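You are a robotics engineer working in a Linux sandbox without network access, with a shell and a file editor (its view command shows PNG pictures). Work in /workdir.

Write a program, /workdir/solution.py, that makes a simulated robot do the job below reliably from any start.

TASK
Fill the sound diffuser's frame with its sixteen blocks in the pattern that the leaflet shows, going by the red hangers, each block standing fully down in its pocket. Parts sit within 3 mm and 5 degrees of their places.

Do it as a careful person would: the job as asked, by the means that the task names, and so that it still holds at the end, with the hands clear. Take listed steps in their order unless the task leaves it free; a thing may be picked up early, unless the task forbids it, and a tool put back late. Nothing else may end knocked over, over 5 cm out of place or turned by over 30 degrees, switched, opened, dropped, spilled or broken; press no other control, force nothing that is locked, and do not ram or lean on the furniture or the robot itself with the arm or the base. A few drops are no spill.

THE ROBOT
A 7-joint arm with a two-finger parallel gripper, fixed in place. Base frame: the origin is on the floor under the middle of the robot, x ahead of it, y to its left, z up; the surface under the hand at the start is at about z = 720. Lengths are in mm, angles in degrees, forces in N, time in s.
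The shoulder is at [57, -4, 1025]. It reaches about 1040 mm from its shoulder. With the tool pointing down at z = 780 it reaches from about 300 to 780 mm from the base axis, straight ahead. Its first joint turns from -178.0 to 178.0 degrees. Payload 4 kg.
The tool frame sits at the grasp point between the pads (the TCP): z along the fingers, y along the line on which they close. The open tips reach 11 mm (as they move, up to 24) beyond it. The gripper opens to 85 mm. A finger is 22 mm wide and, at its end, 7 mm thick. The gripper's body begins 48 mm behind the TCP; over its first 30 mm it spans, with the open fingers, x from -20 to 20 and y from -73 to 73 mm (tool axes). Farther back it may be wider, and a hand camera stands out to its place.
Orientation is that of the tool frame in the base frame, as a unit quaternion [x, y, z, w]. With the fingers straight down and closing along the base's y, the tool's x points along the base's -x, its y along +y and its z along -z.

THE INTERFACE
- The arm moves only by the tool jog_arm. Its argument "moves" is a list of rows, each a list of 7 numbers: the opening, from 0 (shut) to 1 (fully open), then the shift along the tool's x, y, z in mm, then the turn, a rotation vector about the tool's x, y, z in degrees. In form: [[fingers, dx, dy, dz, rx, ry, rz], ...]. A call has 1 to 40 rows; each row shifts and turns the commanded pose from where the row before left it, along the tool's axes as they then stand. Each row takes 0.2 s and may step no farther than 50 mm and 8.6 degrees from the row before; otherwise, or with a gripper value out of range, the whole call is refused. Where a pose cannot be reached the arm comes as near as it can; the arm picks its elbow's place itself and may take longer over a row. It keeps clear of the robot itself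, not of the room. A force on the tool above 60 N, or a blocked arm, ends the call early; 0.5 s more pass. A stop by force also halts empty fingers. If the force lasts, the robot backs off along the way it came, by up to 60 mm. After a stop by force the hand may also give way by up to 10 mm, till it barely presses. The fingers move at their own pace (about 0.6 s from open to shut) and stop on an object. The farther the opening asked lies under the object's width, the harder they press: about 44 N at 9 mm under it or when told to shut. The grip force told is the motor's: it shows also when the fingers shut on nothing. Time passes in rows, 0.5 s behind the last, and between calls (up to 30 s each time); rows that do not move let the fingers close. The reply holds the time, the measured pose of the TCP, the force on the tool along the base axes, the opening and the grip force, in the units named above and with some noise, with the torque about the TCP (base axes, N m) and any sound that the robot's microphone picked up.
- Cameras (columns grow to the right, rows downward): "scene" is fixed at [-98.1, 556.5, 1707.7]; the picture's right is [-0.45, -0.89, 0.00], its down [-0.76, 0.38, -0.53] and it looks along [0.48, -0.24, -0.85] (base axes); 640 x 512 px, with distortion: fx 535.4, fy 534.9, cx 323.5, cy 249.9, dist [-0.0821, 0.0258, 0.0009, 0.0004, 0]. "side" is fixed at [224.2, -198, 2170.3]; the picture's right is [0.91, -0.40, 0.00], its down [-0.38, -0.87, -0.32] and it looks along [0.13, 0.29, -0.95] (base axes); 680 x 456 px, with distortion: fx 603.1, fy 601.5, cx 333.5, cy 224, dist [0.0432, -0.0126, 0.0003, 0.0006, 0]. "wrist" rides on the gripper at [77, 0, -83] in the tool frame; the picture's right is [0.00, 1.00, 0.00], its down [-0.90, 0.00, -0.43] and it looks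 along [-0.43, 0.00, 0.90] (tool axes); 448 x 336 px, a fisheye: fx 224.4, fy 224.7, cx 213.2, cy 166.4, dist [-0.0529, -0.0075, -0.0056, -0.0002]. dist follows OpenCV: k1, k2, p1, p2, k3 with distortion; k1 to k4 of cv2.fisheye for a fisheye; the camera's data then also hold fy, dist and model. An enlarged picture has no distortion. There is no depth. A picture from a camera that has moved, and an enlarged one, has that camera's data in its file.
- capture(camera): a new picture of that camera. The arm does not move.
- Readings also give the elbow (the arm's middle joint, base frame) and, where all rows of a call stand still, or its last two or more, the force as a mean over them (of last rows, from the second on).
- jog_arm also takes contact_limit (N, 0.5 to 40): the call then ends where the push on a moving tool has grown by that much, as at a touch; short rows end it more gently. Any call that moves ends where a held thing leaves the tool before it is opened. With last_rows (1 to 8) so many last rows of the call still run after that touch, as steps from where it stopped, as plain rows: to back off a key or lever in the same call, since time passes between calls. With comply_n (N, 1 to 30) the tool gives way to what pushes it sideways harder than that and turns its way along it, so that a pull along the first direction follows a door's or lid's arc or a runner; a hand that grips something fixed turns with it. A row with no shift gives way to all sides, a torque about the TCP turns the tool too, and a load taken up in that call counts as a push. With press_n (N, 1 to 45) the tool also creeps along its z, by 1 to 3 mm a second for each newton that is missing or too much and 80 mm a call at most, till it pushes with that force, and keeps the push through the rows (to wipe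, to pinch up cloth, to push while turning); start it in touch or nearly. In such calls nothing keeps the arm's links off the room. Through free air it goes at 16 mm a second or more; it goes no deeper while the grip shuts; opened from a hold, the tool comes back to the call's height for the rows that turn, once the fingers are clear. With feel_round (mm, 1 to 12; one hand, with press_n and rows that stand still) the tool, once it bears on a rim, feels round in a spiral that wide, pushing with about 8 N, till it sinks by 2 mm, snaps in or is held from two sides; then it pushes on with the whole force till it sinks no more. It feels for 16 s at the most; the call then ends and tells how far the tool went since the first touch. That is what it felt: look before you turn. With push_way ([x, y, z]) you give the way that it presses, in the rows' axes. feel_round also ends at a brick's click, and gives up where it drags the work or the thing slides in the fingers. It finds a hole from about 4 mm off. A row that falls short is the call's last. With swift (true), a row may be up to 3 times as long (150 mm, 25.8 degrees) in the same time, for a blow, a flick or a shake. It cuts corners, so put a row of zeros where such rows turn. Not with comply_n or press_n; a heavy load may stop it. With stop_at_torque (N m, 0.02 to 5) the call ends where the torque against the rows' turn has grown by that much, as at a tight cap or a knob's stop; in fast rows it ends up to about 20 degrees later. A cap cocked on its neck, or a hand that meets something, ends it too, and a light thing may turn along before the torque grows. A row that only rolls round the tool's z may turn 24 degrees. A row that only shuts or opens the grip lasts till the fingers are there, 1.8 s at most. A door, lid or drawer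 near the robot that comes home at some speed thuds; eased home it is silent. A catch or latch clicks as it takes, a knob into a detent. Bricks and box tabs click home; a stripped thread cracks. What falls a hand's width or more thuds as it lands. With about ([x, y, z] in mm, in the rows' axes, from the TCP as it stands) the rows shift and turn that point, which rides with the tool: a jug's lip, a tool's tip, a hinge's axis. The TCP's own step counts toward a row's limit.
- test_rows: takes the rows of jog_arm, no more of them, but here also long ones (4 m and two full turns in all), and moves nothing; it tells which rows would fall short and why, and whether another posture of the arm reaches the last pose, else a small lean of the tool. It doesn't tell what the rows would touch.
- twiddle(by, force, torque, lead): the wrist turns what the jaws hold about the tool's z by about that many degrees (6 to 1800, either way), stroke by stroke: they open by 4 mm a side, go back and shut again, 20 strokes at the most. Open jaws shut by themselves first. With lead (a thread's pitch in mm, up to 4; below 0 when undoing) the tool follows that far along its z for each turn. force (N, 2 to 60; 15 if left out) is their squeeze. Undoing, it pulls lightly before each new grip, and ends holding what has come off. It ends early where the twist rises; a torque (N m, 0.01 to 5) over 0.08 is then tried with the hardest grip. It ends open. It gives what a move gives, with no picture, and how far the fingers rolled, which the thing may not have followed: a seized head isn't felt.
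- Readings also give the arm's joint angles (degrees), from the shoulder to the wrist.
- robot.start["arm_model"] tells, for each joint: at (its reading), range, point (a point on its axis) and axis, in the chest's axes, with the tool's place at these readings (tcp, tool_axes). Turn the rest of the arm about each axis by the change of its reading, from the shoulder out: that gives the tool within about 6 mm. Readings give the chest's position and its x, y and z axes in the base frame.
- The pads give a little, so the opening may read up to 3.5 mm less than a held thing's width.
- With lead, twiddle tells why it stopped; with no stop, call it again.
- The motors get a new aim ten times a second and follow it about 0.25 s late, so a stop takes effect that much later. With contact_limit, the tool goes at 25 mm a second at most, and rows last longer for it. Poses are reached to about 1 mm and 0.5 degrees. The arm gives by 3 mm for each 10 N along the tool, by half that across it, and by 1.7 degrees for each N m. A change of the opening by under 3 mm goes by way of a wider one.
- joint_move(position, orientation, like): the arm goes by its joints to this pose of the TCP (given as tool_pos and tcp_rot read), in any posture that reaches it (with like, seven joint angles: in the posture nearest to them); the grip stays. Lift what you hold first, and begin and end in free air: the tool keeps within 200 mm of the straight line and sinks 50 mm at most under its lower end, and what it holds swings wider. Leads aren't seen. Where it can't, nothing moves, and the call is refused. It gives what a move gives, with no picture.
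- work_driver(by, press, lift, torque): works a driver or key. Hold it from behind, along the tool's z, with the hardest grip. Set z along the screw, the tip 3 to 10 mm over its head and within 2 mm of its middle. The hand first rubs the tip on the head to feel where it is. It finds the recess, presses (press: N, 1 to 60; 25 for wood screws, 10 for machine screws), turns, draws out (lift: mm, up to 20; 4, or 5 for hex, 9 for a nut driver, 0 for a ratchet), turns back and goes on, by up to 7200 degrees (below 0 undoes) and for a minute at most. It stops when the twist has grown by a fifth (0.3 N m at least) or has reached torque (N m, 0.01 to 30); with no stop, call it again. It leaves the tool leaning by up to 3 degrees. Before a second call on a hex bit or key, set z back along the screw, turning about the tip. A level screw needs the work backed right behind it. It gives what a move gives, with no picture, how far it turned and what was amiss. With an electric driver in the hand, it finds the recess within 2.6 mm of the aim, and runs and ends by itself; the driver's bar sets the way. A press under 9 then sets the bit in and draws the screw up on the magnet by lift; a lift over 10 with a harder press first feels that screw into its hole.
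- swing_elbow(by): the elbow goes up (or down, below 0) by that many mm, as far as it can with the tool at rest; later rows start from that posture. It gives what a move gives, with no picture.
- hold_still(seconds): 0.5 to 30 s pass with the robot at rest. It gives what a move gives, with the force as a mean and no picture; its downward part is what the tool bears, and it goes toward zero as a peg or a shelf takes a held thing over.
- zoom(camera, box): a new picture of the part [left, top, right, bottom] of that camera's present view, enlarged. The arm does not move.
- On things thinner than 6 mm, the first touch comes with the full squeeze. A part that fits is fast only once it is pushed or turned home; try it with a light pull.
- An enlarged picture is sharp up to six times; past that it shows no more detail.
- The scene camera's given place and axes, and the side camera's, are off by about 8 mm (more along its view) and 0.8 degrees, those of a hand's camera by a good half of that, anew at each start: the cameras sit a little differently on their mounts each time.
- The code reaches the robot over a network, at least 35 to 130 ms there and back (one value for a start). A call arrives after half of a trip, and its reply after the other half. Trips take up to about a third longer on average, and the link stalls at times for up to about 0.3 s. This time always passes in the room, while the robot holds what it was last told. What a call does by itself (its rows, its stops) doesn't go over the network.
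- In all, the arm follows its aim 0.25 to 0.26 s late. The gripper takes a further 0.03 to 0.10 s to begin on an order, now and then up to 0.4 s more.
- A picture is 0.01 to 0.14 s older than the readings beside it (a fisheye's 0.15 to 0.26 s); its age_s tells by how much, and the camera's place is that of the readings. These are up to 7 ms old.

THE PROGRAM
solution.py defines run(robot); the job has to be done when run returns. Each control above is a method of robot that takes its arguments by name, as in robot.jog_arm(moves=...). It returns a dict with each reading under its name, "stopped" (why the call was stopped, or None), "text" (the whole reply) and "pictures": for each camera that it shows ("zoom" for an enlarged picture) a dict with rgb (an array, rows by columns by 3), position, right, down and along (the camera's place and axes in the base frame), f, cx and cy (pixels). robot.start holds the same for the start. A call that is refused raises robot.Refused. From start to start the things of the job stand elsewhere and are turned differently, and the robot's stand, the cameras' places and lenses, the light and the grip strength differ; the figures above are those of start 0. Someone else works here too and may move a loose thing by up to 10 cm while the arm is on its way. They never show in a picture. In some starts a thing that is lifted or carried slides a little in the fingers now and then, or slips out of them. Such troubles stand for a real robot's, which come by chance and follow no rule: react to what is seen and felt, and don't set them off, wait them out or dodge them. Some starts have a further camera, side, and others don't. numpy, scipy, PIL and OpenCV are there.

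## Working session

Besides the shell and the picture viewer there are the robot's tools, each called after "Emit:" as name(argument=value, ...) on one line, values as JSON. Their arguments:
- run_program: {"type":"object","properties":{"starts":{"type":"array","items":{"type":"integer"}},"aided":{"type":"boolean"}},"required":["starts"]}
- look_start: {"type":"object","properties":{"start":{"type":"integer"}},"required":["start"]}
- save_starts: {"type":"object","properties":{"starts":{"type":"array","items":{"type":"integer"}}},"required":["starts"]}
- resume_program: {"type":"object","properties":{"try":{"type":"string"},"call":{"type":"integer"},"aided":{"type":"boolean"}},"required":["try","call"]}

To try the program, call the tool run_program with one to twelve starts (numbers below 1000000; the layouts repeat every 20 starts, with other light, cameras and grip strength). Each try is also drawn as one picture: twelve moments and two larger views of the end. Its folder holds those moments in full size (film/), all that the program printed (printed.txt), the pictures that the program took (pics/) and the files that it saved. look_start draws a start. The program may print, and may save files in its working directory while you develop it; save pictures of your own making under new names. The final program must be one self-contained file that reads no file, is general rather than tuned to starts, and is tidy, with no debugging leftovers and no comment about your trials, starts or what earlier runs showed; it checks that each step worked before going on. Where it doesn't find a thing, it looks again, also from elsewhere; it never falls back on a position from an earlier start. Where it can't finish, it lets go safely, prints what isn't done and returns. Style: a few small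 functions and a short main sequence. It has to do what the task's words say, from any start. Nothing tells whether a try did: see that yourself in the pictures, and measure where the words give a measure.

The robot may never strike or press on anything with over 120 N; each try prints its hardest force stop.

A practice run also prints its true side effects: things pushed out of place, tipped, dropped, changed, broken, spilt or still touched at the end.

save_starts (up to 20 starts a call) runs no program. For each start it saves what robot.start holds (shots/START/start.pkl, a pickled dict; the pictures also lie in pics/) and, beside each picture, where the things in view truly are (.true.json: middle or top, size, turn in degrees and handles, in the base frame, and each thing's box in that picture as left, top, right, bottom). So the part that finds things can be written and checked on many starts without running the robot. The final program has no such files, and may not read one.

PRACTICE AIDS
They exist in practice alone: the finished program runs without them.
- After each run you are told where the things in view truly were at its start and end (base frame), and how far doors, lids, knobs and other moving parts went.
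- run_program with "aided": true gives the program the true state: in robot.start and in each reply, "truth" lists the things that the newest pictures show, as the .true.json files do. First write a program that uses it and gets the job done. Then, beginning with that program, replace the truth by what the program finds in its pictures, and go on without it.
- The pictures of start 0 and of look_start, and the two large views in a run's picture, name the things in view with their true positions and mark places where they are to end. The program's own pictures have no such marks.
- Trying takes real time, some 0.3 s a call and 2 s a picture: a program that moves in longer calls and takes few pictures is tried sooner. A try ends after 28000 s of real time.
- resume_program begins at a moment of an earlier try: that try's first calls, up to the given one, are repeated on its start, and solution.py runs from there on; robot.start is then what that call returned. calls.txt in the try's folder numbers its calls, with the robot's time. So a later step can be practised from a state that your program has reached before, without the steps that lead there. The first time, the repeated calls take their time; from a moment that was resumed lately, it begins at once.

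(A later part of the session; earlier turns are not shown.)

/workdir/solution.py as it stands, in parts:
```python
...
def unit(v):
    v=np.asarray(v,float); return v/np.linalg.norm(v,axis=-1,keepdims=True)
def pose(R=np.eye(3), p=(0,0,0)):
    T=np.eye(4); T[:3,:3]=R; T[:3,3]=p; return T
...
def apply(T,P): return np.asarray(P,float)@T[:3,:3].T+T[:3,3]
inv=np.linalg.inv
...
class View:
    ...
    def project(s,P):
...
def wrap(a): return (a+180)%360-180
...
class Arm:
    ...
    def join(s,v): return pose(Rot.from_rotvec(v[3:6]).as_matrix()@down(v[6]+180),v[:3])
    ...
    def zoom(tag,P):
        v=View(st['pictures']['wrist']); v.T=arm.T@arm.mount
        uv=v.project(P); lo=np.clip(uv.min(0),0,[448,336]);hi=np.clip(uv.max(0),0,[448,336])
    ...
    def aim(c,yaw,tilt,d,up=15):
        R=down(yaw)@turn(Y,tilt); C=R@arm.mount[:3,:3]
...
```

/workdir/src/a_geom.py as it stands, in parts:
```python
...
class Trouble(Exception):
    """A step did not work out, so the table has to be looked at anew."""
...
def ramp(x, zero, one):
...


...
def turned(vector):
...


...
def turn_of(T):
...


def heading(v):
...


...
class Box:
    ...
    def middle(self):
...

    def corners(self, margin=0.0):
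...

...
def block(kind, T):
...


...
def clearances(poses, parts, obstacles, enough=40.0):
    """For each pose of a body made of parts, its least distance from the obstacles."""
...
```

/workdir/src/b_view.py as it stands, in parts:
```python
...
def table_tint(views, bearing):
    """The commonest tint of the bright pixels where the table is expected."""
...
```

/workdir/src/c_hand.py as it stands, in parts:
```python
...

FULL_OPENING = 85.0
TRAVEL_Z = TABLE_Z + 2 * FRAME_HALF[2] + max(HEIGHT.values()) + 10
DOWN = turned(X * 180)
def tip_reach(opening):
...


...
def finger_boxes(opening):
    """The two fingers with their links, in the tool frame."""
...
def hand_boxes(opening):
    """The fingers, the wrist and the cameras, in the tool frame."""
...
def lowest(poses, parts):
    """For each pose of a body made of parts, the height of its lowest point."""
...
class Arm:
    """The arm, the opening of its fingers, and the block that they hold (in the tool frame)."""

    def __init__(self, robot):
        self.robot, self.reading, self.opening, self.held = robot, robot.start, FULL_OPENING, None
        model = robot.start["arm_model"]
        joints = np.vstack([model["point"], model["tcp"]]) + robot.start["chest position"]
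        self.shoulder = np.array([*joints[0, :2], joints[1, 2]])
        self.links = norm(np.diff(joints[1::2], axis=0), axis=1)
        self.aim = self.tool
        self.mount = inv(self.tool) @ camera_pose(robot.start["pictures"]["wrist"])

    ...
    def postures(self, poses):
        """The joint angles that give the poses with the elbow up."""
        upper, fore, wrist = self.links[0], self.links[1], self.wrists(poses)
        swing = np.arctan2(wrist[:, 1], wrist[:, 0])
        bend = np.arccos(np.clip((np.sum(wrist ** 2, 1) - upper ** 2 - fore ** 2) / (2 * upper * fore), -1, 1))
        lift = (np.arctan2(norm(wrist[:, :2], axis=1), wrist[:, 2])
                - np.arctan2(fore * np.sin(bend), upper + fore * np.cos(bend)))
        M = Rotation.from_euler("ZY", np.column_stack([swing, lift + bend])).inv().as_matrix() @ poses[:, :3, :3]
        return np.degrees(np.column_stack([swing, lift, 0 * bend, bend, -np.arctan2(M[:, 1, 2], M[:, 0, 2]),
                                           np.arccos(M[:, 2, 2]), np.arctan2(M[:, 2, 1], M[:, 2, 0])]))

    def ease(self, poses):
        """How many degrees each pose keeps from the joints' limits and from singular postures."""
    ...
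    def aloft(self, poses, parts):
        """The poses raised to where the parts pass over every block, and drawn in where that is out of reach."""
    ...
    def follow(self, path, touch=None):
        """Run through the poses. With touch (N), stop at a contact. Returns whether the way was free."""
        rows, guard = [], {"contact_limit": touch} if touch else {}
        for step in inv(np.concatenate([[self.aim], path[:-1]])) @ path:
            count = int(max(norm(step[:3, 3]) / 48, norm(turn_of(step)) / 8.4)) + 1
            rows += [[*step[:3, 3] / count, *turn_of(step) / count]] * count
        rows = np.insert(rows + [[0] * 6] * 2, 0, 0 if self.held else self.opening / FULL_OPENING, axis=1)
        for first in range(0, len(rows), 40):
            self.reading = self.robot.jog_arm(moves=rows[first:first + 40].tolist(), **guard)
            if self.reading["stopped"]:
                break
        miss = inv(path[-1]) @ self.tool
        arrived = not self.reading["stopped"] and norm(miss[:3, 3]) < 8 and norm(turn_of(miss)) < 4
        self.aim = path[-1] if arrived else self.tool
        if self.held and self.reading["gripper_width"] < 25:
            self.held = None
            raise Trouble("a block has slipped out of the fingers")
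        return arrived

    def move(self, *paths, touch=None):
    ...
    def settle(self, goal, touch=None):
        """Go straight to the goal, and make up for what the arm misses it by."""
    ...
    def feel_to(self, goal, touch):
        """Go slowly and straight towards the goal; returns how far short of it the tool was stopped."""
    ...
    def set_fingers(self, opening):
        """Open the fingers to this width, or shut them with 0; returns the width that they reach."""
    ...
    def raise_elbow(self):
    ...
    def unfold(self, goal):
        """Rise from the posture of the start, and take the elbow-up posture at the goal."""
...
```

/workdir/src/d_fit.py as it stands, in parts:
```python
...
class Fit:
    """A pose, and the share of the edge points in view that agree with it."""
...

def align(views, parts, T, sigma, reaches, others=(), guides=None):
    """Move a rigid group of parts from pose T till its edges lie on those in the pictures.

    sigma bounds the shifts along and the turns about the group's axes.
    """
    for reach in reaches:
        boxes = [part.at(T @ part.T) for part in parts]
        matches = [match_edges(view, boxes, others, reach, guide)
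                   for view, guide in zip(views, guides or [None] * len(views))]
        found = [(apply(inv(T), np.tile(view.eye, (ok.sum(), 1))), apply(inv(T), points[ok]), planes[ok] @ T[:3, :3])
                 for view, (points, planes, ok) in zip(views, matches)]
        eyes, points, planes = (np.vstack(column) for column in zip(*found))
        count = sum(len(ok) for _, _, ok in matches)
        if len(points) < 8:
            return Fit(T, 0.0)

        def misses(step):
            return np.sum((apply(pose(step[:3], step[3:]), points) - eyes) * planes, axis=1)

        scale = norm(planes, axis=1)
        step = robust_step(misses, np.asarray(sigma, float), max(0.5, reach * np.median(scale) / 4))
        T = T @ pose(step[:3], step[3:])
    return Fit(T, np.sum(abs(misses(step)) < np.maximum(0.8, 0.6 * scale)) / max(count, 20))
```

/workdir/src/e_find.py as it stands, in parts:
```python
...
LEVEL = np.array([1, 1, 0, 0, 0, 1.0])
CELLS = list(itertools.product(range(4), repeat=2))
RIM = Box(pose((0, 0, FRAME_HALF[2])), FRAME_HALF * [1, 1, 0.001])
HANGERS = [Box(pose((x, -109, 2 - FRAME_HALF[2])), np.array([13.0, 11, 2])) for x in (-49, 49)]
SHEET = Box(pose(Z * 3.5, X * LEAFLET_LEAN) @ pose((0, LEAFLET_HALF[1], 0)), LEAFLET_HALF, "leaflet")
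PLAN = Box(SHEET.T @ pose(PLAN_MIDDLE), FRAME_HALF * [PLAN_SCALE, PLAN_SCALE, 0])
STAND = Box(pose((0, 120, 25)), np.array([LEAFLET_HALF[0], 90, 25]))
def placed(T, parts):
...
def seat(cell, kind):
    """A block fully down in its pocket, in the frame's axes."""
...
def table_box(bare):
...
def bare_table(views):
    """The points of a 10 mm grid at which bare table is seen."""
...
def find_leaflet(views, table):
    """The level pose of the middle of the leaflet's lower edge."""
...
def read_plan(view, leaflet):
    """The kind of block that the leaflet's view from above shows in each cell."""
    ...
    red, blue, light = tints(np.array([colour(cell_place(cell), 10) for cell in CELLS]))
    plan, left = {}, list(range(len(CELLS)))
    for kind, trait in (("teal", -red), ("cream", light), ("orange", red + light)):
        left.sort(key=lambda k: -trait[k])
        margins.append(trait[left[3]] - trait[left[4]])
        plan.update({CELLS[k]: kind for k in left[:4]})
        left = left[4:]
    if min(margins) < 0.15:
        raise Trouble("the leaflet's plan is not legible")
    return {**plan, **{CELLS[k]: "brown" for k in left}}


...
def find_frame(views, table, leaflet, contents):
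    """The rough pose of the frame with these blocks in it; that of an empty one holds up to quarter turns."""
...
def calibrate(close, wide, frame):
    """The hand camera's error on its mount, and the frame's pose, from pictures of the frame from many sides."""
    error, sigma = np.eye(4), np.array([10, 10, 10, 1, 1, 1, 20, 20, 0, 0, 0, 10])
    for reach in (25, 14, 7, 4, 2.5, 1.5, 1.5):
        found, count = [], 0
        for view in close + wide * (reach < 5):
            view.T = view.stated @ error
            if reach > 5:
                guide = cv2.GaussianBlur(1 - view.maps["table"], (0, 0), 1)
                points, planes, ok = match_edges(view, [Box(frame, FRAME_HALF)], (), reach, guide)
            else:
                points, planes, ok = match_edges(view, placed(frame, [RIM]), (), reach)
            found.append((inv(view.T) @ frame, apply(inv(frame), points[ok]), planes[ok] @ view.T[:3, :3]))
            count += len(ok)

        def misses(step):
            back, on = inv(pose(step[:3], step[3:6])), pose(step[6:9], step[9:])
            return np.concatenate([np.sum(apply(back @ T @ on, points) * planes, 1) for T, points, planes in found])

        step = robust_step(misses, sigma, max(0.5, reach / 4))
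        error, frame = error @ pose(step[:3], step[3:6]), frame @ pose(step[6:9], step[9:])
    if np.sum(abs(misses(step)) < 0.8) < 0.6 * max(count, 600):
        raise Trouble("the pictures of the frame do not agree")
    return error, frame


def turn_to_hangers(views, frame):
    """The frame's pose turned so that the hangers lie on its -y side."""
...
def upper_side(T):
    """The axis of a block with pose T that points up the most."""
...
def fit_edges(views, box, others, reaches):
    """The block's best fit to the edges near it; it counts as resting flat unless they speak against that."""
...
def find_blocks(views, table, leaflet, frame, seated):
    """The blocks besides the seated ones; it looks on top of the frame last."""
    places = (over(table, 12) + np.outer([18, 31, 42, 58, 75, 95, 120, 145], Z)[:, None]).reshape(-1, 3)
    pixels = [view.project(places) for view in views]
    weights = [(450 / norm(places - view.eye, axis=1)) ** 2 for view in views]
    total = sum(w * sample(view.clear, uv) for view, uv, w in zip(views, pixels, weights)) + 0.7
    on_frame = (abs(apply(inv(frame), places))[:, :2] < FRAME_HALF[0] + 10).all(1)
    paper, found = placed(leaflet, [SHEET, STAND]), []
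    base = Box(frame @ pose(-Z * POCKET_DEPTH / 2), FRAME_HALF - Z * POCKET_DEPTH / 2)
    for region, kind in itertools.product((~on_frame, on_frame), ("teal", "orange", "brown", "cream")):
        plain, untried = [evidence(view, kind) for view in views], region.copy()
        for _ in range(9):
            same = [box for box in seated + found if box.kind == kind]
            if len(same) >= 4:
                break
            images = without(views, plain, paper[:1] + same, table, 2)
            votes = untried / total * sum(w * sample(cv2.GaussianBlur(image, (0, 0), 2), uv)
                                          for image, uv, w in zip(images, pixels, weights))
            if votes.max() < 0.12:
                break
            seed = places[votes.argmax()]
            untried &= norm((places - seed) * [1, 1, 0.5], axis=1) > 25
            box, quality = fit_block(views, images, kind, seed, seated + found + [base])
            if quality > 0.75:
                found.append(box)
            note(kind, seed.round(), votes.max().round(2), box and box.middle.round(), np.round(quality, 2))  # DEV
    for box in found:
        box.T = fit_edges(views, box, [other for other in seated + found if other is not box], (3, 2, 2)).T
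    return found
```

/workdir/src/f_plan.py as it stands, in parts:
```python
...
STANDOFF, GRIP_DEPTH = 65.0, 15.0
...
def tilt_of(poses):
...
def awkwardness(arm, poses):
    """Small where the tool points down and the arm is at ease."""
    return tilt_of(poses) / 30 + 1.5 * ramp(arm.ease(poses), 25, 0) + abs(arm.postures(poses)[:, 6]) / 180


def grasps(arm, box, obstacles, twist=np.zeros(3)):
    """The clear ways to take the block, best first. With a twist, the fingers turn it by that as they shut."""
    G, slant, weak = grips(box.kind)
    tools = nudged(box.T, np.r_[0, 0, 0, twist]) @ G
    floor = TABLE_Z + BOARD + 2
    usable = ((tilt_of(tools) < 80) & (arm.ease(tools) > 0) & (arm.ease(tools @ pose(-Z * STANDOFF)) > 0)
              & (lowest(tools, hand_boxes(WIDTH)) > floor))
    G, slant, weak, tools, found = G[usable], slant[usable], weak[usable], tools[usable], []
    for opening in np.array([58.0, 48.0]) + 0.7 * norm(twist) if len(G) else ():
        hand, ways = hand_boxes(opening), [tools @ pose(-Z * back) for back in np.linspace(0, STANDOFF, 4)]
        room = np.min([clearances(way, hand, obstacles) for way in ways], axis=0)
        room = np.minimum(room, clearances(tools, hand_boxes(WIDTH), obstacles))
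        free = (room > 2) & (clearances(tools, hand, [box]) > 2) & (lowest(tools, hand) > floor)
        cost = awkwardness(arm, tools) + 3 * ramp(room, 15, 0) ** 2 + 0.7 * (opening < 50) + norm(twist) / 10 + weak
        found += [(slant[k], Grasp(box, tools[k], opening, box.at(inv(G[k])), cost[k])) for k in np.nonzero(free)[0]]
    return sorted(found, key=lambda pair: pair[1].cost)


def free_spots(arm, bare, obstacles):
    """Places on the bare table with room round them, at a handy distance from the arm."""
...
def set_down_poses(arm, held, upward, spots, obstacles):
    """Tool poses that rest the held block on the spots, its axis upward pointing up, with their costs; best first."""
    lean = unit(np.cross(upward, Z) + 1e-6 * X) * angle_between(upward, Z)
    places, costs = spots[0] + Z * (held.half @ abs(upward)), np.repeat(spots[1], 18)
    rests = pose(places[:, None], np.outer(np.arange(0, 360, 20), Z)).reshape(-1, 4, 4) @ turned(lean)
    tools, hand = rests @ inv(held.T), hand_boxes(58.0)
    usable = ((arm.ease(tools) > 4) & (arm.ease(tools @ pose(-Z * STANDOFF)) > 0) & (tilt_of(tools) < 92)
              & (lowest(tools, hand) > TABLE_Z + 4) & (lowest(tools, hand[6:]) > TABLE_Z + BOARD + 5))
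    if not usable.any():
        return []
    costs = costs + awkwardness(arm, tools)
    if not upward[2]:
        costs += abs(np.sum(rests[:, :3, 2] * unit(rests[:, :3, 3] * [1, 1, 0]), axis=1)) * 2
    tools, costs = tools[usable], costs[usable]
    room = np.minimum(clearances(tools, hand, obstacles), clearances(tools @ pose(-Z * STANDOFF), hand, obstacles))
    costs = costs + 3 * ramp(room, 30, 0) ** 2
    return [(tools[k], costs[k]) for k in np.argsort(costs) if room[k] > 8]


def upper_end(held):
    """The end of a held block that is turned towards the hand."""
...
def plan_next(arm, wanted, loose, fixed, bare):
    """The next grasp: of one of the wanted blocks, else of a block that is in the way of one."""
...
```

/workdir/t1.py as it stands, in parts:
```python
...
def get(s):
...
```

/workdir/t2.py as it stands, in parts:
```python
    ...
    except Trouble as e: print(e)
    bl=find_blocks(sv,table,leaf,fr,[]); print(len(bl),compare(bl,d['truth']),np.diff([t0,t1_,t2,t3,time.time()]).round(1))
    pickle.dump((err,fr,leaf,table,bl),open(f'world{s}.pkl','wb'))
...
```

```bash
cd /workdir && cat > src/g_job.py <<'E'
# ---------------------------------------------------------------- looking

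class Bench:
    """The arm, its camera, and what is known of the things on the table."""

    def __init__(self, robot):
        self.robot, self.arm = robot, Arm(robot)
        self.lens = View(robot.start["pictures"]["wrist"])
        self.bearing = heading(self.arm.tool[:3, 3])
        self.tint = self.mount_error = self.bare = self.leaflet = self.frame = self.focus = None
        self.plan, self.seated, self.loose, self.surveys = {}, set(), [], 0

    @property
    def contents(self):
        return [seat(cell, self.plan[cell]) for cell in sorted(self.seated)]

    def obstacles(self, *apart):
        paper = [] if self.leaflet is None else placed(self.leaflet, [SHEET, STAND])
        frame = [] if self.frame is None else placed(self.frame, [Box(np.eye(4), FRAME_HALF)] + self.contents)
        return paper + frame + [box for box in self.loose if box not in apart]

    def empty(self, kind):
        return [cell for cell in CELLS if self.plan.get(cell) == kind and cell not in self.seated]

    def develop(self, views):
        return [view.develop(self.tint, np.eye(4) if self.mount_error is None else self.mount_error) for view in views]

    def picture(self, boxes=(), margin=0.0):
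        """A picture of the hand camera, enlarged round the boxes if there are any."""
        arm = self.arm
        hand = placed(arm.tool, finger_boxes(WIDTH if arm.held else arm.reading["gripper_width"]))
        if boxes:
            self.lens.T = arm.tool @ arm.mount
            uv = self.lens.project(np.vstack([box.corners(margin) for box in boxes]))
            part = np.clip([uv.min(0), uv.max(0)], 0, self.lens.size).astype(int)
            picture = self.robot.zoom(camera="wrist", box=part.ravel().tolist())["pictures"]["zoom"]
        else:
            picture = self.robot.capture(camera="wrist")["pictures"]["wrist"]
        return View(picture, hand) if self.tint is None else self.develop([View(picture, hand)])[0]

    def travel(self, goal):
        """Go to the goal over the things, feeling the way down; returns False if there is no clear way."""
        arm = self.arm
        route = arm.route(arm.aim, goal, arm.body, self.obstacles())
        if route:
            up, across, down = route
            arm.move(up, across, across[-1:])
            if norm(down[0, :3, 3] - goal[:3, 3]) > 1:
                arm.move(down[1:], touch=TOUCH)
        return route is not None

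    def look_at(self, box, yaw, tilt, distance, aside=0.0, above=15.0):
        """An enlarged picture of the box, as a list; it is empty if the arm cannot get to such a view."""
        arm = self.arm
        for farther, turn, lean in itertools.product((0, 50, 110), (0, -25, 25), (0, 20, 40)):
            camera = turned(Z * heading(box.middle - arm.shoulder)) @ turned(-Y * lean) @ turned(Z * (yaw + turn))
            camera = camera @ DOWN @ turned(Y * tilt) @ turned(turn_of(arm.mount))
            sight = (camera @ turned(X * above) @ turned(Y * aside))[:3, 2]
            tool = (pose(box.middle - (distance + farther) * sight) @ camera @ inv(arm.mount))[None]
            if (lowest(tool, arm.body) > TRAVEL_Z and clearances(tool, arm.body, self.obstacles()) > 25
                    and self.travel(tool[0])):
                return [self.picture([box], 15)]
        return []


def look_round(bench, box):
    """Enlarged pictures of the box from four sides."""
    stations = [(-130, 0, 290, -20), (-45, -15, 300, 20), (45, 10, 320, -20), (130, -12, 290, 20)]
    if bench.arm.postures(bench.arm.aim[None])[0, 6] < 0:
        stations.reverse()
    return [view for station in stations for view in bench.look_at(box, *station)]


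def sweep(bench):
    """Wide pictures of the whole table, from somewhat other places each time."""
    arm, views = bench.arm, []
    if not bench.surveys:
        scene = View(bench.robot.capture(camera="scene")["pictures"]["scene"])
        scene.develop(table_tint([scene], bench.bearing))
        bench.bearing = heading(table_box(bare_table([scene])).middle)
    shift, rings = (0, 6, -6)[bench.surveys % 3], [(300, 15, np.linspace(-55, 55, 6)), (570, 20, np.linspace(42, -42, 4))]
    poses = [pose(arm.shoulder * [1, 1, 0], Z * (bench.bearing + bearing + shift))
             @ pose((radius + 3 * abs(shift), 0, SURVEY_Z), -Y * tilt) @ DOWN
             for radius, tilt, bearings in rings for bearing in bearings]
    arm.opening = FULL_OPENING
    if not bench.surveys:
        arm.unfold(poses[0])
    bench.surveys += 1
    for goal in poses:
        if not bench.travel(goal):
            arm.move(arm.line(arm.aim, pose(Z * (SURVEY_Z - arm.aim[2, 3])) @ arm.aim))
            arm.move(arm.line(arm.aim, goal))
        views.append(bench.picture())
    if bench.mount_error is None:
        bench.tint = table_tint(views, bench.bearing)
    return bench.develop(views)


def locate_frame(bench, views, table):
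    """Find the frame, and the first time the camera's error too; returns the close pictures of it."""
    contents = bench.contents
    rough = find_frame(views, table, bench.leaflet, contents)
    guesses, bench.frame = [] if bench.mount_error is None else [bench.frame], rough
    rise = max([0] + [box.half[2] - POCKET_DEPTH / 2 for box in contents])
    close = look_round(bench, Box(rough @ pose(Z * rise), FRAME_HALF + [10, 10, rise]))
    if len(close) < 3:
        raise Trouble("the frame cannot be seen from enough sides")
    if bench.mount_error is None:
        error, frame = calibrate(close, views, rough)
        bench.frame, bench.mount_error = turn_to_hangers(close, frame), error
        note('calibrated', error[:3, 3].round(1), turn_of(error).round(2), bench.frame[:3, 3].round(1), turn_of(bench.frame).round(2))  # DEV
        bench.develop(views)
        return bench.develop(close)
    guesses += [rough @ pose(shift) for shift in (0 * X, 10 * X, -10 * X, 10 * Y, -10 * Y)]
    fit = best_fit(align(close, [RIM] + contents, T, LEVEL * 5, (10, 5, 2.5, 1.5)) for T in guesses)
    note('frame', rough[:3, 3].round(1), turn_of(rough).round(1), fit.T[:3, 3].round(1), turn_of(fit.T).round(1), fit.support)  # DEV
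    if fit.support < 0.5:
        raise Trouble("the frame is not found")
    bench.frame = turn_to_hangers(close, fit.T)
    return close


def is_seated(bench, views, cell):
    """Whether the pictures show the cell's block fully down in its pocket."""
    box, = placed(bench.frame, [seat(cell, bench.plan[cell])])
    others = placed(bench.frame, [seat(other, bench.plan[other]) for other in bench.seated - {cell}] + [SLAB])
    fit = align(views, [box.at(np.eye(4))], box.T, [1, 1, 2, 0.5, 0.5, 1], (3, 2, 1.5), others)
    off = inv(box.T) @ fit.T
    note('seated?', cell, box.kind, off[:3, 3].round(1), turn_of(off).round(1), round(fit.support, 2))  # DEV
    return fit.support > 0.45 and abs(off[:3, 3]).max() < 2.8 and norm(turn_of(off)) < 4


def survey(bench):
    """Find the leaflet, the frame and the blocks, and see which pockets are filled."""
    views = sweep(bench)
    bench.bare = bare_table(views)
    table = table_box(bench.bare)
    bench.bearing, bench.leaflet = heading(table.middle), find_leaflet(views, table)
    close = locate_frame(bench, views, table)
    if not bench.plan:
        plan, = placed(bench.leaflet, [replace(PLAN, half=PLAN.half + [20, 20, 0])])
        yaw = wrap(heading(bench.leaflet[:3, 1]) - heading(plan.middle)) / 2
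        readings = [read_plan(view, bench.leaflet) for aside in (-15, 15)
                    for view in bench.look_at(plan, yaw, 10, 270, aside, 25)]
        if not readings or readings[0] != readings[-1]:
            raise Trouble("the leaflet's plan is not legible")
        bench.plan = readings[0]
        note('plan', [''.join(bench.plan[c, r][0] for c in range(4)) for r in (3, 2, 1, 0)])  # DEV
    bench.seated = {cell for cell in bench.seated if is_seated(bench, close, cell)}
    if bench.focus is not None:
        close += look_round(bench, Box(pose([*bench.focus[:2], TABLE_Z + 40]), np.array([110.0, 110, 40])))
    found, bench.focus = find_blocks(views + close, table, bench.leaflet, bench.frame,
                                     placed(bench.frame, bench.contents))
    bench.loose = []
    for box in found:
        cells = [cell for cell in bench.empty(box.kind) if abs(box.T[2, 2]) > 0.99
                 and norm(apply(bench.frame, seat(cell, box.kind).middle) - box.middle) < 2.8]
        bench.seated.update(cells)
        bench.loose += [] if cells else [box]
    note('survey', len(bench.seated), [(b.kind, *b.middle.round(1).tolist(), round(tilt_of(b.T[None] @ DOWN)[0])) for b in bench.loose])  # DEV


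# ---------------------------------------------------------------- handling

def nearby_poses(T, spread, count):
    """T itself, and then poses shifted and turned at random about its own axes."""
    steps = np.random.default_rng(0).normal(size=(count, 6)) * spread
    return [T, *T @ pose(steps[:, :3], steps[:, 3:])]


def look_at_held(bench):
    """Measure how the block sits in the fingers; returns whether the picture shows that."""
    arm = bench.arm
    view = bench.picture(placed(arm.tool, [arm.held]), 14)
    pads = pose(Z * (tip_reach(WIDTH) - 11))
    fit = best_fit(align([view], placed(inv(pads), [arm.held]), T, [3, 0.5, 3, 0.3, 4, 0.3], (4, 2.5, 1.5))
                   for T in nearby_poses(arm.tool @ pads, [4, 0, 5, 0, 9, 0], 24))
    moved = inv(arm.tool) @ fit.T @ inv(pads)
    note('held', moved[:3, 3].round(1), turn_of(moved).round(1), round(fit.support, 2))  # DEV
    if fit.support > 0.5:
        arm.held = arm.held.at(moved @ arm.held.T)
    return fit.support > 0.5


def take(bench, grasp):
    """Look at the block from close by, and grip it. Returns False if it lies otherwise than planned for."""
    arm, box = bench.arm, grasp.box
    arm.opening, bench.focus = grasp.opening, box.middle
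    arm.raise_elbow()
    if not bench.travel(grasp.standoff):
        raise Trouble("there is no clear way to the block")
    view, others = bench.picture([box], 14), bench.obstacles(box)
    fit = best_fit(fit_edges([view], box.at(T), others, (4, 2.5, 1.5)) for T in nearby_poses(box.T, [2.5] * 3 + [5] * 3, 10))
    off = inv(box.T) @ fit.T
    note('take', box.kind, box.middle.round(), 'tilt', tilt_of(grasp.tool[None]).round(), grasp.opening, off[:3, 3].round(1), turn_of(off).round(1), round(fit.support, 2))  # DEV
    if fit.support < 0.5:
        raise Trouble(f"a {box.kind} block is not where it was seen before")
    tool, box.T = fit.T @ inv(box.T) @ grasp.tool, fit.T
    if norm(off[:3, 3]) > 4 or norm(turn_of(off)) > 6:
        return False
    arm.move(arm.line(arm.aim, tool @ pose(-Z * 45)), arm.line(tool @ pose(-Z * 45), tool), touch=TOUCH)
    arm.settle(tool, TOUCH)
    miss = (inv(arm.tool) @ tool)[:3, 3] * [1, 0, 1]
    width = arm.set_fingers(0)
    note('grip', width, miss.round(1), arm.reading['force'], arm.reading['joint angles'])  # DEV
    if not WIDTH - 5 < width < WIDTH + 4:
        arm.set_fingers(min(max(grasp.opening, width + 10), FULL_OPENING))
        raise Trouble("the fingers did not close on the block's sides")
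    arm.held = grasp.held.at(pose(miss) @ grasp.held.T)
    bench.loose.remove(box)
    bench.focus = None
    return True


def let_go(arm, opening):
    arm.set_fingers(opening)
    arm.move(arm.line(arm.aim, arm.aim @ pose(-Z * STANDOFF), 15)[1:])


def set_down(bench, goal):
    """Rest the held block on the table as the tool pose goal would; returns whether that spot took it."""
    arm = bench.arm
    rest = goal @ arm.held.T
    if not bench.travel(pose(Z * 25) @ goal):
        return False
    slack = 5 if look_at_held(bench) else 20
    goal = rest @ inv(arm.held.T)
    if lowest(goal[None], hand_boxes(WIDTH)) < TABLE_Z + 1 or arm.ease(goal[None]) < 0:
        return False
    arm.settle(pose(Z * 12) @ goal, TOUCH)
    short = arm.feel_to(pose(-Z * slack) @ goal, TOUCH)
    note('set down', rest[:3, 3].round(), 'tilt', tilt_of(goal[None]).round(), round(short - slack, 1), arm.reading['stopped'], arm.reading['force'], arm.reading['joint angles'])  # DEV
    if short > 2 * slack:
        bench.bare = bench.bare[norm(bench.bare - rest[:3, 3], axis=1) > 60]
        return False
    bench.loose.append(arm.held.at(rest))
    let_go(arm, 60.0)
    return True


def seat_poses(bench, cells):
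    """The ways to stand the held block in one of the cells, as (cell, pose in the frame); best first."""
    arm = bench.arm
    flip = np.eye(4) if upper_end(arm.held)[2] > 0 else DOWN
    ways = [(cell, seat(cell, arm.held.kind).T @ turned(Z * turn) @ flip) for cell in cells for turn in (0, 90, 180, 270)]
    tools = bench.frame @ np.array([T for _, T in ways]) @ inv(arm.held.T)
    room = clearances(pose(Z * 4) @ tools, hand_boxes(RELEASE), bench.obstacles())
    cost = awkwardness(arm, tools) + 3 * ramp(room, 12, 0) ** 2 - norm(tools[:, :2, 3], axis=1) / 500
    return [ways[k] for k in np.argsort(cost) if room[k] > 0 and arm.ease(tools[k:k + 1]) > 0]


def track_frame(bench):
    """Check the frame's pose with a picture from above a pocket."""
    arm = bench.arm
    fit = align([bench.picture()], [RIM] + DIVIDERS + bench.contents, bench.frame, LEVEL * [2, 2, 0, 0, 0, 1], (2.5, 1.5),
                placed(arm.tool, [replace(arm.held, half=arm.held.half + 2)]) + bench.loose)
    off = inv(bench.frame) @ fit.T
    note('track', off[:3, 3].round(1), turn_of(off).round(1), round(fit.support, 2))  # DEV
    if fit.support < 0.5 or norm(off[:3, 3]) > 4:
        raise Trouble("the frame is not where it was seen before")
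    bench.frame = fit.T


def insert(bench, cells):
    """Stand the held block in one of the cells, and check that it is fully down."""
    arm = bench.arm
    hover = Z * (max([POCKET_DEPTH] + [2 * box.half[2] for box in bench.contents]) + 15)
    for attempt in range(4):
        for cell, T in seat_poses(bench, cells):
            if bench.travel(pose(hover) @ bench.frame @ T @ inv(arm.held.T)):
                break
        else:
            raise Trouble("there is no clear way to a pocket")
        track_frame(bench)
        if not look_at_held(bench):
            raise Trouble("the block is not seen in the fingers")
        goal = bench.frame @ T @ inv(arm.held.T)
        mouth = pose(Z * (POCKET_DEPTH + 5)) @ goal
        arm.settle(pose(hover) @ goal, TOUCH)
        if arm.feel_to(mouth, TOUCH) < 3:
            arm.settle(mouth, TOUCH)
            arm.feel_to(pose(-Z * 4) @ goal, PUSH)
        height = arm.tool[2, 3] - goal[2, 3]
        note('insert', cell, (inv(goal) @ arm.tool)[:3, 3].round(1), arm.reading['stopped'], arm.reading['force'], arm.reading['joint angles'])  # DEV
        if height < 5:
            break
        arm.move(arm.line(arm.aim, pose(hover - Z * height) @ arm.aim, 10)[1:])
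    else:
        raise Trouble("the block does not go into its pocket")
    bench.seated.add(cell)
    let_go(arm, RELEASE)
    if not is_seated(bench, [bench.picture(placed(bench.frame, [seat(cell, bench.plan[cell])]), 10)], cell):
        raise Trouble("the block is not seen fully down in its pocket")


def advance(bench, kind):
    """Seat a block of this kind, or make the move that has to come before that."""
    arm = bench.arm
    wanted = sorted((box for box in bench.loose if box.kind == kind), key=lambda box: norm(box.middle[:2]))
    if not wanted:
        raise Trouble(f"a {kind} block is not found")
    grasp = plan_next(arm, wanted, bench.loose, bench.obstacles(*bench.loose), bench.bare)
    try:
        if not take(bench, grasp):
            return
        if grasp.goal is None:
            insert(bench, bench.empty(kind))
        elif not set_down(bench, grasp.goal @ grasp.held.T @ inv(arm.held.T)):
            raise Trouble("the block cannot be set down as planned")
    except Trouble:
        arm.spoilt.append(grasp.tool)
        raise


def free_hand(bench):
    """Set down what the hand holds, and rise clear of everything."""
    arm = bench.arm
    for _ in range(8):
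        try:
            if not arm.held and arm.opening < WIDTH:
                bench.focus = arm.tool[:3, 3]
            if not arm.held:
                arm.opening = max(arm.opening, RELEASE)
            arm.move(arm.line(arm.aim, arm.aloft(arm.aim[None], arm.body)[0], 15), touch=3 * PUSH)
            if not arm.held:
                return
            look_at_held(bench)
            spots, upward = free_spots(arm, bench.bare, bench.obstacles()), upper_side(arm.tool @ arm.held.T)
            goals = [goal for side in (upper_end(arm.held), upward)
                     for goal, _ in set_down_poses(arm, arm.held, side, spots, bench.obstacles())[:10]]
            goals = [goal for goal in goals if arm.route(arm.aim, goal, arm.body, bench.obstacles())]
            if goals and not set_down(bench, goals[0]):
                arm.spoilt.append(goals[0])
        except (Trouble, bench.robot.Refused) as trouble:
            print(f"While freeing the hand, {trouble}.")
    if arm.held:
        arm.feel_to(pose(Z * (TABLE_Z - arm.aim[2, 3])) @ arm.aim, TOUCH)
        let_go(arm, 60.0)


# ---------------------------------------------------------------- the job

def run(robot):
    bench, setbacks = Bench(robot), dict.fromkeys([None, *HEIGHT], 0)
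    while setbacks[None] < PATIENCE and bench.surveys < 40:
        kind = None
        try:
            survey(bench)
            setbacks[None] = 0
            kinds = [kind for kind in HEIGHT if bench.empty(kind) and setbacks[kind] < PATIENCE]
            if not kinds:
                break
            for kind in kinds:
                for _ in range(30):
                    left = len(bench.empty(kind))
                    if left:
                        advance(bench, kind)
                    setbacks[kind] *= len(bench.empty(kind)) == left
                if bench.empty(kind):
                    raise Trouble(f"the {kind} blocks are not all seated")
        except (Trouble, robot.Refused) as trouble:
            print(f"Looking again, because {trouble}.")
            setbacks[kind] += 1
        free_hand(bench)
    missing = [f"{len(bench.empty(kind))} {kind}" for kind in HEIGHT if bench.empty(kind)]
    if not bench.plan or setbacks[None]:
        print("Not done: the things on the table could not be made out.")
    if missing:
        print(f"Not done: {', '.join(missing)} block(s) are not in their pockets.")
    elif bench.plan and not setbacks[None]:
        print("Done: all sixteen blocks stand in their pockets as the leaflet shows.")
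E
cat > src/z_dev.py <<'E'


# ---- development harness
import pickle as _pickle, time as _time, traceback as _tb, builtins as _b
_LOG, _REC, _NOW = [], [], [0.0]
def note(*a):
    _LOG.append('%4d %6.1f ' % (len(_REC), _NOW[0]) + ' '.join(str(x) for x in a).replace('np.float64', ''))
    if _ECHO: _b.print(_LOG[-1])
_ECHO = False
def print(*a):
    note('PRINT', *a); _b.print(len(_REC), *a)
class _Rec:
    def __init__(s, robot): s.r = robot; s.start = robot.start; s.Refused = robot.Refused
    def __getattr__(s, name):
        def call(**kw):
            try: r = getattr(s.r, name)(**kw)
            except s.Refused as e:
                _REC.append((name, kw, str(e))); note('REFUSED', name, e); raise
            k = dict(r); _NOW[0] = r.get('time', _NOW[0])
            k['pictures'] = {c: {**p, 'rgb': cv2.imencode('.png', p['rgb'])[1]} for c, p in r.get('pictures', {}).items()}
            _REC.append((name, kw, k))
            if r.get('stopped') and 'as was asked' not in r['stopped']: note('STOP', r['stopped'])
            for line in r.get('text', '').splitlines():
                if 'sound' in line.lower() or 'thud' in line.lower(): note('SOUND', line)
            return r
        return call
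_run = run
def run(robot):
    t0 = _time.time()
    try: _run(_Rec(robot))
    except Exception:
        note(_tb.format_exc()); _b.print(_tb.format_exc()[-600:])
    finally:
        _pickle.dump((robot.start, _REC), open('rec.pkl', 'wb')); open('log.txt', 'w').write('\n'.join(_LOG) + '\n')
        _b.print('real', round(_time.time() - t0), 'cpu', round(_time.process_time()), 'robot', _NOW[0])
E
cat > build.py <<'E'
import glob,sys
dev=len(sys.argv)<2
src=''.join(open(f).read().rstrip('\n')+'\n\n\n' for f in sorted(glob.glob('src/[a-z]_*.py' if dev else 'src/[a-y]_*.py'))).rstrip('\n')+'\n'
if not dev: src=''.join(l for l in src.splitlines(True) if '# DEV' not in l)
open('solution.py','w').write(src); compile(src,'solution.py','exec'); print(len(src.splitlines()),'lines')
E
python - <<'E'
import os
os.chdir('/workdir')
s=open('src/c_hand.py').read()
s=s.replace('''FULL_OPENING = 85.0
''','''FULL_OPENING, RELEASE = 85.0, 49.0
TOUCH, PUSH = 4.0, 10.0  # N
SURVEY_Z = TABLE_Z + 340
PATIENCE = 6  # setbacks in a row after which a step is given up
''')
s=s.replace("        self.aim = self.tool\n        self.mount","        self.aim, self.spoilt = self.tool, []\n        self.mount")
s=s.replace('''    """The arm, the opening of its fingers, and the block that they hold (in the tool frame)."""''','''    """The arm, its fingers' opening, the block that they hold (in the tool frame), and the poses that led to trouble."""''')
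open('src/c_hand.py','w').write(s)
s=open('src/f_plan.py').read()
s=s.replace('''    """Small where the tool points down and the arm is at ease."""
    return tilt_of(poses) / 30 + 1.5 * ramp(arm.ease(poses), 25, 0) + abs(arm.postures(poses)[:, 6]) / 180
''','''    """Small where the tool points down, the arm is at ease, and nothing has gone wrong before."""
    again = sum((norm(poses[:, :3, 3] - T[:3, 3], axis=1) < 15) & (norm(turn_of(inv(T) @ poses), axis=1) < 12)
                for T in arm.spoilt)
    return tilt_of(poses) / 30 + 1.5 * ramp(arm.ease(poses), 25, 0) + abs(arm.postures(poses)[:, 6]) / 180 + again
''')
s=s.replace('''    G, slant, weak, tools, found = G[usable], slant[usable], weak[usable], tools[usable], []
    for opening in np.array([58.0, 48.0]) + 0.7 * norm(twist) if len(G) else ():''','''    G, slant, weak, tools, found = G[usable], slant[usable], weak[usable], tools[usable], []
    for opening in np.array([58.0, 48.0]) + 0.7 * norm(twist) if len(G) else ():''')
s=s.replace('''    costs = costs + awkwardness(arm, tools)
    if not upward[2]:
        costs += abs(np.sum(rests[:, :3, 2] * unit(rests[:, :3, 3] * [1, 1, 0]), axis=1)) * 2
    tools, costs = tools[usable], costs[usable]
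''','''    tools, rests = tools[usable], rests[usable]
    radial = abs(np.sum(rests[:, :3, 2] * unit(rests[:, :3, 3] * [1, 1, 0]), axis=1))
    costs = costs[usable] + awkwardness(arm, tools) + 2 * radial
''')
open('src/f_plan.py','w').write(s)
s=open('src/d_fit.py').read()
s=s.replace('''def align(''','''def best_fit(fits, enough=0.75):
    """The first of the fits that has enough support, else the best of them."""
    best = Fit(None, -1.0)
    for fit in fits:
        best = max(best, fit, key=lambda f: f.support)
        if best.support > enough:
            break
    return best


def align(''')
open('src/d_fit.py','w').write(s)
s=open('src/e_find.py').read()
s=s.replace("HANGERS = [",'''SLAB = Box(pose(-Z * 1.5), FRAME_HALF - Z * 1.5)
DIVIDERS = [Box(turned(Z * turn) @ pose((x, 0, 8.75)), np.array([2, 88, 4.75])) for turn in (0, 90) for x in (-PITCH, 0, PITCH)]
HANGERS = [''')
s=s.replace('''    """The blocks besides the seated ones; it looks on top of the frame last."""''','''    """The blocks besides the seated ones, and the likeliest place of one that is missing. The frame comes last."""''')
s=s.replace("paper, found = placed(leaflet, [SHEET, STAND]), []","paper, found, doubts = placed(leaflet, [SHEET]), [], []").replace("paper[:1] + same","paper + same")
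s=s.replace('''                found.append(box)
''','''                found.append(box)
            else:
                doubts.append((votes.max(), kind, seed))
''')
s=s.replace('''    return found
''','''    doubts = [doubt for doubt in doubts if sum(box.kind == doubt[1] for box in seated + found) < 4]
    return found, max(doubts, key=lambda doubt: doubt[0])[2] if doubts else None
''')
open('src/e_find.py','w').write(s)
s=open('t2.py').read().replace("bl=find_blocks(sv,table,leaf,fr,[])","bl=find_blocks(sv,table,leaf,fr,[])[0]")
open('t2.py','w').write(s)
E
cat > t15.py <<'E'
from t2 import *
for s in (1,2,5,13,15,19):
    d=get(s); F=d['F']@pose(Z*16); out=[]
    for v in d['views']:
        if v.tag=='frame':
            f=align([v],DIVIDERS,F,LEVEL*[2,2,0,0,0,1],(2.5,1.5)); g=align([v],[RIM],F,LEVEL*[2,2,0,0,0,1],(2.5,1.5))
            out.append('%s %.2f|%s %.2f'%((inv(F)@f.T)[:2,3].round(1),f.support,(inv(F)@g.T)[:2,3].round(1),g.support))
    print(s,'  '.join(out))
E
python t15.py; python build.py
```

```text
1 [ 0.2 -0.1] 0.74|[0.1 0.1] 1.00  [ 0.1 -0.1] 0.80|[ 0.  -0.2] 0.99  [-0.1 -0. ] 0.77|[-0.1 -0.1] 1.00  [-0.2 -0. ] 0.82|[-0.  0.] 1.00
2 [-0.5  0.5] 0.62|[0.  0.1] 1.00  [-0.  -0.3] 0.94|[ 0.  -0.1] 1.00  [0.1 1.1] 0.60|[-0.7  0.1] 1.00  [0.2 0.2] 0.86|[ 0. -0.] 1.00
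5 [ 0.4 -0.2] 0.73|[-0.1  0.1] 1.00  [0.1 0.3] 0.82|[0. 0.] 1.00  [ 0.5 -0.1] 0.59|[ 0.1 -0.2] 1.00  [-0.1 -0.4] 0.87|[-0.  -0.1] 1.00
13 [-0.6  0.4] 0.65|[-0.1 -0.1] 1.00  [-0.1 -0.1] 0.96|[0.  0.1] 1.00  [-1.1  1. ] 0.60|[-0.5  0. ] 1.00  [0.3 0.3] 0.87|[0.2 0.1] 1.00
15 [-0.1  0.1] 0.77|[ 0.  -0.1] 1.00  [-0.   0.1] 0.74|[-0.   0.1] 1.00  [0.2 0.2] 0.68|[0.1 0.3] 1.00  [0.2 0.1] 0.80|[ 0. -0.] 1.00
19 [ 0.3 -0.2] 0.73|[-0.2  0. ] 1.00  [0.1 0.2] 0.90|[0. 0.] 1.00  [ 0. -0.] 0.70|[ 0.1 -0. ] 1.00  [-0.2 -0.4] 0.86|[ 0.  -0.1] 1.00
1416 lines
```

Emit:
run_program(starts=[11,13,0], aided=true)

```text
start 11: the program ran to its end; ended at 17 s after 24 calls; force stops 0; side effects: none; picture: runs/007_start11/film.png
truly, at the start (base frame, mm): diffuser frame middle [511.0, -71.0, 736.0], turned 82.0 degrees; low diffuser block middle [369.0, -418.0, 735.0], turned -95.0 degrees; medium diffuser block middle [525.0, -284.0, 760.0], turned 123.0 degrees; short diffuser block middle [421.0, -490.0, 756.0], turned -55.0 degrees; tall diffuser block middle [596.0, -526.0, 781.0], turned -91.0 degrees; tall diffuser block middle [584.0, -459.0, 781.0], turned 157.0 degrees; short diffuser block middle [492.0, -501.0, 756.0], turned 50.0 degrees; medium diffuser block middle [641.0, -297.0, 760.0], turned 55.0 degrees; low diffuser block middle [347.0, -216.0, 735.0], turned 3.0 degrees; short diffuser block middle [458.0, 221.0, 756.0], turned -100.0 degrees; tall diffuser block middle [667.0, 92.0, 772.0], turned -167.0 degrees; low diffuser block middle [470.0, 120.0, 744.0], turned -66.0 degrees; medium diffuser block middle [536.0, 129.0, 769.0], turned -168.0 degrees; medium diffuser block middle [670.0, 179.0, 760.0], turned -8.0 degrees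; low diffuser block middle [457.0, 325.0, 744.0], turned 129.0 degrees; tall diffuser block middle [625.0, 263.0, 781.0], turned -11.0 degrees
truly, at the end (base frame, mm): diffuser frame middle [511.0, -71.0, 736.0], turned 82.0 degrees; low diffuser block middle [369.0, -418.0, 735.0], turned -95.0 degrees; medium diffuser block middle [525.0, -284.0, 760.0], turned 123.0 degrees; short diffuser block middle [421.0, -490.0, 756.0], turned -55.0 degrees; tall diffuser block middle [596.0, -526.0, 781.0], turned -91.0 degrees; tall diffuser block middle [584.0, -459.0, 781.0], turned 157.0 degrees; short diffuser block middle [492.0, -501.0, 756.0], turned 50.0 degrees; medium diffuser block middle [641.0, -297.0, 760.0], turned 55.0 degrees; low diffuser block middle [347.0, -216.0, 735.0], turned 3.0 degrees; short diffuser block middle [458.0, 221.0, 756.0], turned -100.0 degrees; tall diffuser block middle [667.0, 92.0, 772.0], turned -167.0 degrees; low diffuser block middle [470.0, 120.0, 744.0], turned -66.0 degrees; medium diffuser block middle [536.0, 129.0, 769.0], turned -168.0 degrees; medium diffuser block middle [670.0, 179.0, 760.0], turned -8.0 degrees; low diffuser block middle [457.0, 325.0, 744.0], turned 129.0 degrees; tall diffuser block middle [625.0, 263.0, 781.0], turned -11.0 degrees
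3 Looking again, because it found no way there; nothing moved.
7 Looking again, because it found no way there; nothing moved.
11 Looking again, because it found no way there; nothing moved.
15 Looking again, because it found no way there; nothing moved.
19 Looking again, because it found no way there; nothing moved.
23 Looking again, because it found no way there; nothing moved.
24 Not done: the things on the table could not be made out.
real 20 cpu 2 robot 17.3

start 13: the program ran to its end; ended at 18 s after 24 calls; force stops 0; side effects: none; picture: runs/007_start13/film.png
truly, at the start (base frame, mm): diffuser frame middle [497.0, -6.0, 736.0], turned 90.0 degrees; low diffuser block middle [450.0, -298.0, 744.0], turned 78.0 degrees; medium diffuser block middle [540.0, -178.0, 760.0], turned 81.0 degrees; short diffuser block middle [328.0, -311.0, 747.0], turned -158.0 degrees; tall diffuser block middle [596.0, -426.0, 781.0], turned -91.0 degrees; tall diffuser block middle [596.0, -350.0, 781.0], turned -88.0 degrees; short diffuser block middle [528.0, -381.0, 756.0], turned 110.0 degrees; medium diffuser block middle [610.0, -195.0, 760.0], turned -112.0 degrees; low diffuser block middle [351.0, -233.0, 735.0], turned -101.0 degrees; short diffuser block middle [390.0, 327.0, 752.0], turned 108.0 degrees; tall diffuser block middle [679.0, 298.0, 748.0], turned -69.0 degrees; low diffuser block middle [492.0, 144.0, 735.0], turned -162.0 degrees; medium diffuser block middle [497.0, 247.0, 769.0], turned -142.0 degrees; medium diffuser block middle [556.0, 336.0, 769.0], turned -101.0 degrees; low diffuser block middle [365.0, 399.0, 735.0], turned 12.0 degrees; tall diffuser block middle [545.0, 511.0, 772.0], turned 52.0 degrees
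truly, at the end (base frame, mm): diffuser frame middle [497.0, -6.0, 736.0], turned 90.0 degrees; low diffuser block middle [450.0, -298.0, 744.0], turned 78.0 degrees; medium diffuser block middle [540.0, -178.0, 760.0], turned 81.0 degrees; short diffuser block middle [328.0, -311.0, 747.0], turned -158.0 degrees; tall diffuser block middle [596.0, -426.0, 781.0], turned -91.0 degrees; tall diffuser block middle [596.0, -350.0, 781.0], turned -88.0 degrees; short diffuser block middle [528.0, -381.0, 756.0], turned 110.0 degrees; medium diffuser block middle [610.0, -195.0, 760.0], turned -112.0 degrees; low diffuser block middle [351.0, -233.0, 735.0], turned -101.0 degrees; short diffuser block middle [390.0, 327.0, 752.0], turned 108.0 degrees; tall diffuser block middle [679.0, 298.0, 748.0], turned -69.0 degrees; low diffuser block middle [492.0, 144.0, 735.0], turned -162.0 degrees; medium diffuser block middle [497.0, 247.0, 769.0], turned -142.0 degrees; medium diffuser block middle [556.0, 336.0, 769.0], turned -101.0 degrees; low diffuser block middle [365.0, 399.0, 735.0], turned 12.0 degrees; tall diffuser block middle [545.0, 511.0, 772.0], turned 52.0 degrees
3 Looking again, because it found no way there; nothing moved.
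7 Looking again, because it found no way there; nothing moved.
11 Looking again, because it found no way there; nothing moved.
15 Looking again, because it found no way there; nothing moved.
19 Looking again, because it found no way there; nothing moved.
23 Looking again, because it found no way there; nothing moved.
24 Not done: the things on the table could not be made out.
real 21 cpu 2 robot 18.0

start 0: the program ran to its end; ended at 1457 s after 685 calls; force stops 0; side effects: none; picture: runs/007_start0/film.png
truly, at the start (base frame, mm): diffuser frame middle [492.0, 294.0, 736.0], turned -165.0 degrees; low diffuser block middle [600.0, -63.0, 735.0], turned -24.0 degrees; medium diffuser block middle [699.0, 112.0, 769.0], turned 48.0 degrees; short diffuser block middle [671.0, -93.0, 747.0], turned 126.0 degrees; tall diffuser block middle [832.0, 107.0, 781.0], turned 113.0 degrees; tall diffuser block middle [775.0, 138.0, 781.0], turned -43.0 degrees; short diffuser block middle [740.0, 20.0, 756.0], turned 131.0 degrees; medium diffuser block middle [721.0, 192.0, 769.0], turned -44.0 degrees; low diffuser block middle [583.0, 54.0, 741.0], turned -34.0 degrees; short diffuser block middle [194.0, 505.0, 756.0], turned -47.0 degrees; tall diffuser block middle [432.0, 529.0, 772.0], turned 123.0 degrees; low diffuser block middle [289.0, 373.0, 735.0], turned -24.0 degrees; medium diffuser block middle [340.0, 448.0, 760.0], turned 108.0 degrees; medium diffuser block middle [424.0, 613.0, 740.0], turned -84.0 degrees; low diffuser block middle [156.0, 550.0, 744.0], turned 29.0 degrees; tall diffuser block middle [341.0, 732.0, 740.0], turned -32.0 degrees
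truly, at the end (base frame, mm): diffuser frame middle [492.0, 294.0, 736.0], turned -165.0 degrees; low diffuser block middle [435.0, 244.0, 755.0], turned 15.0 degrees; medium diffuser block middle [534.0, 224.0, 780.0], turned 16.0 degrees; short diffuser block middle [491.0, 213.0, 767.0], turned 105.0 degrees; tall diffuser block middle [448.0, 201.0, 792.0], turned 105.0 degrees; tall diffuser block middle [510.0, 311.0, 792.0], turned -165.0 degrees; short diffuser block middle [411.0, 330.0, 767.0], turned 106.0 degrees; medium diffuser block middle [479.0, 256.0, 780.0], turned 15.0 degrees; low diffuser block middle [466.0, 299.0, 755.0], turned 15.0 degrees; short diffuser block middle [553.0, 323.0, 767.0], turned -75.0 degrees; tall diffuser block middle [566.0, 279.0, 792.0], turned 106.0 degrees; low diffuser block middle [577.0, 236.0, 755.0], turned -74.0 degrees; medium diffuser block middle [542.0, 366.0, 780.0], turned 106.0 degrees; medium diffuser block middle [424.0, 287.0, 780.0], turned -164.0 degrees; low diffuser block middle [498.0, 355.0, 755.0], turned -75.0 degrees; tall diffuser block middle [455.0, 342.0, 792.0], turned 105.0 degrees
89 Looking again, because the block does not go into its pocket.
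219 Looking again, because the block is not seen fully down in its pocket.
492 Looking again, because the block is not seen fully down in its pocket.
580 Looking again, because a block has slipped out of the fingers.
685 Done: all sixteen blocks stand in their pockets as the leaflet shows.
real 1671 cpu 128 robot 1456.9
```

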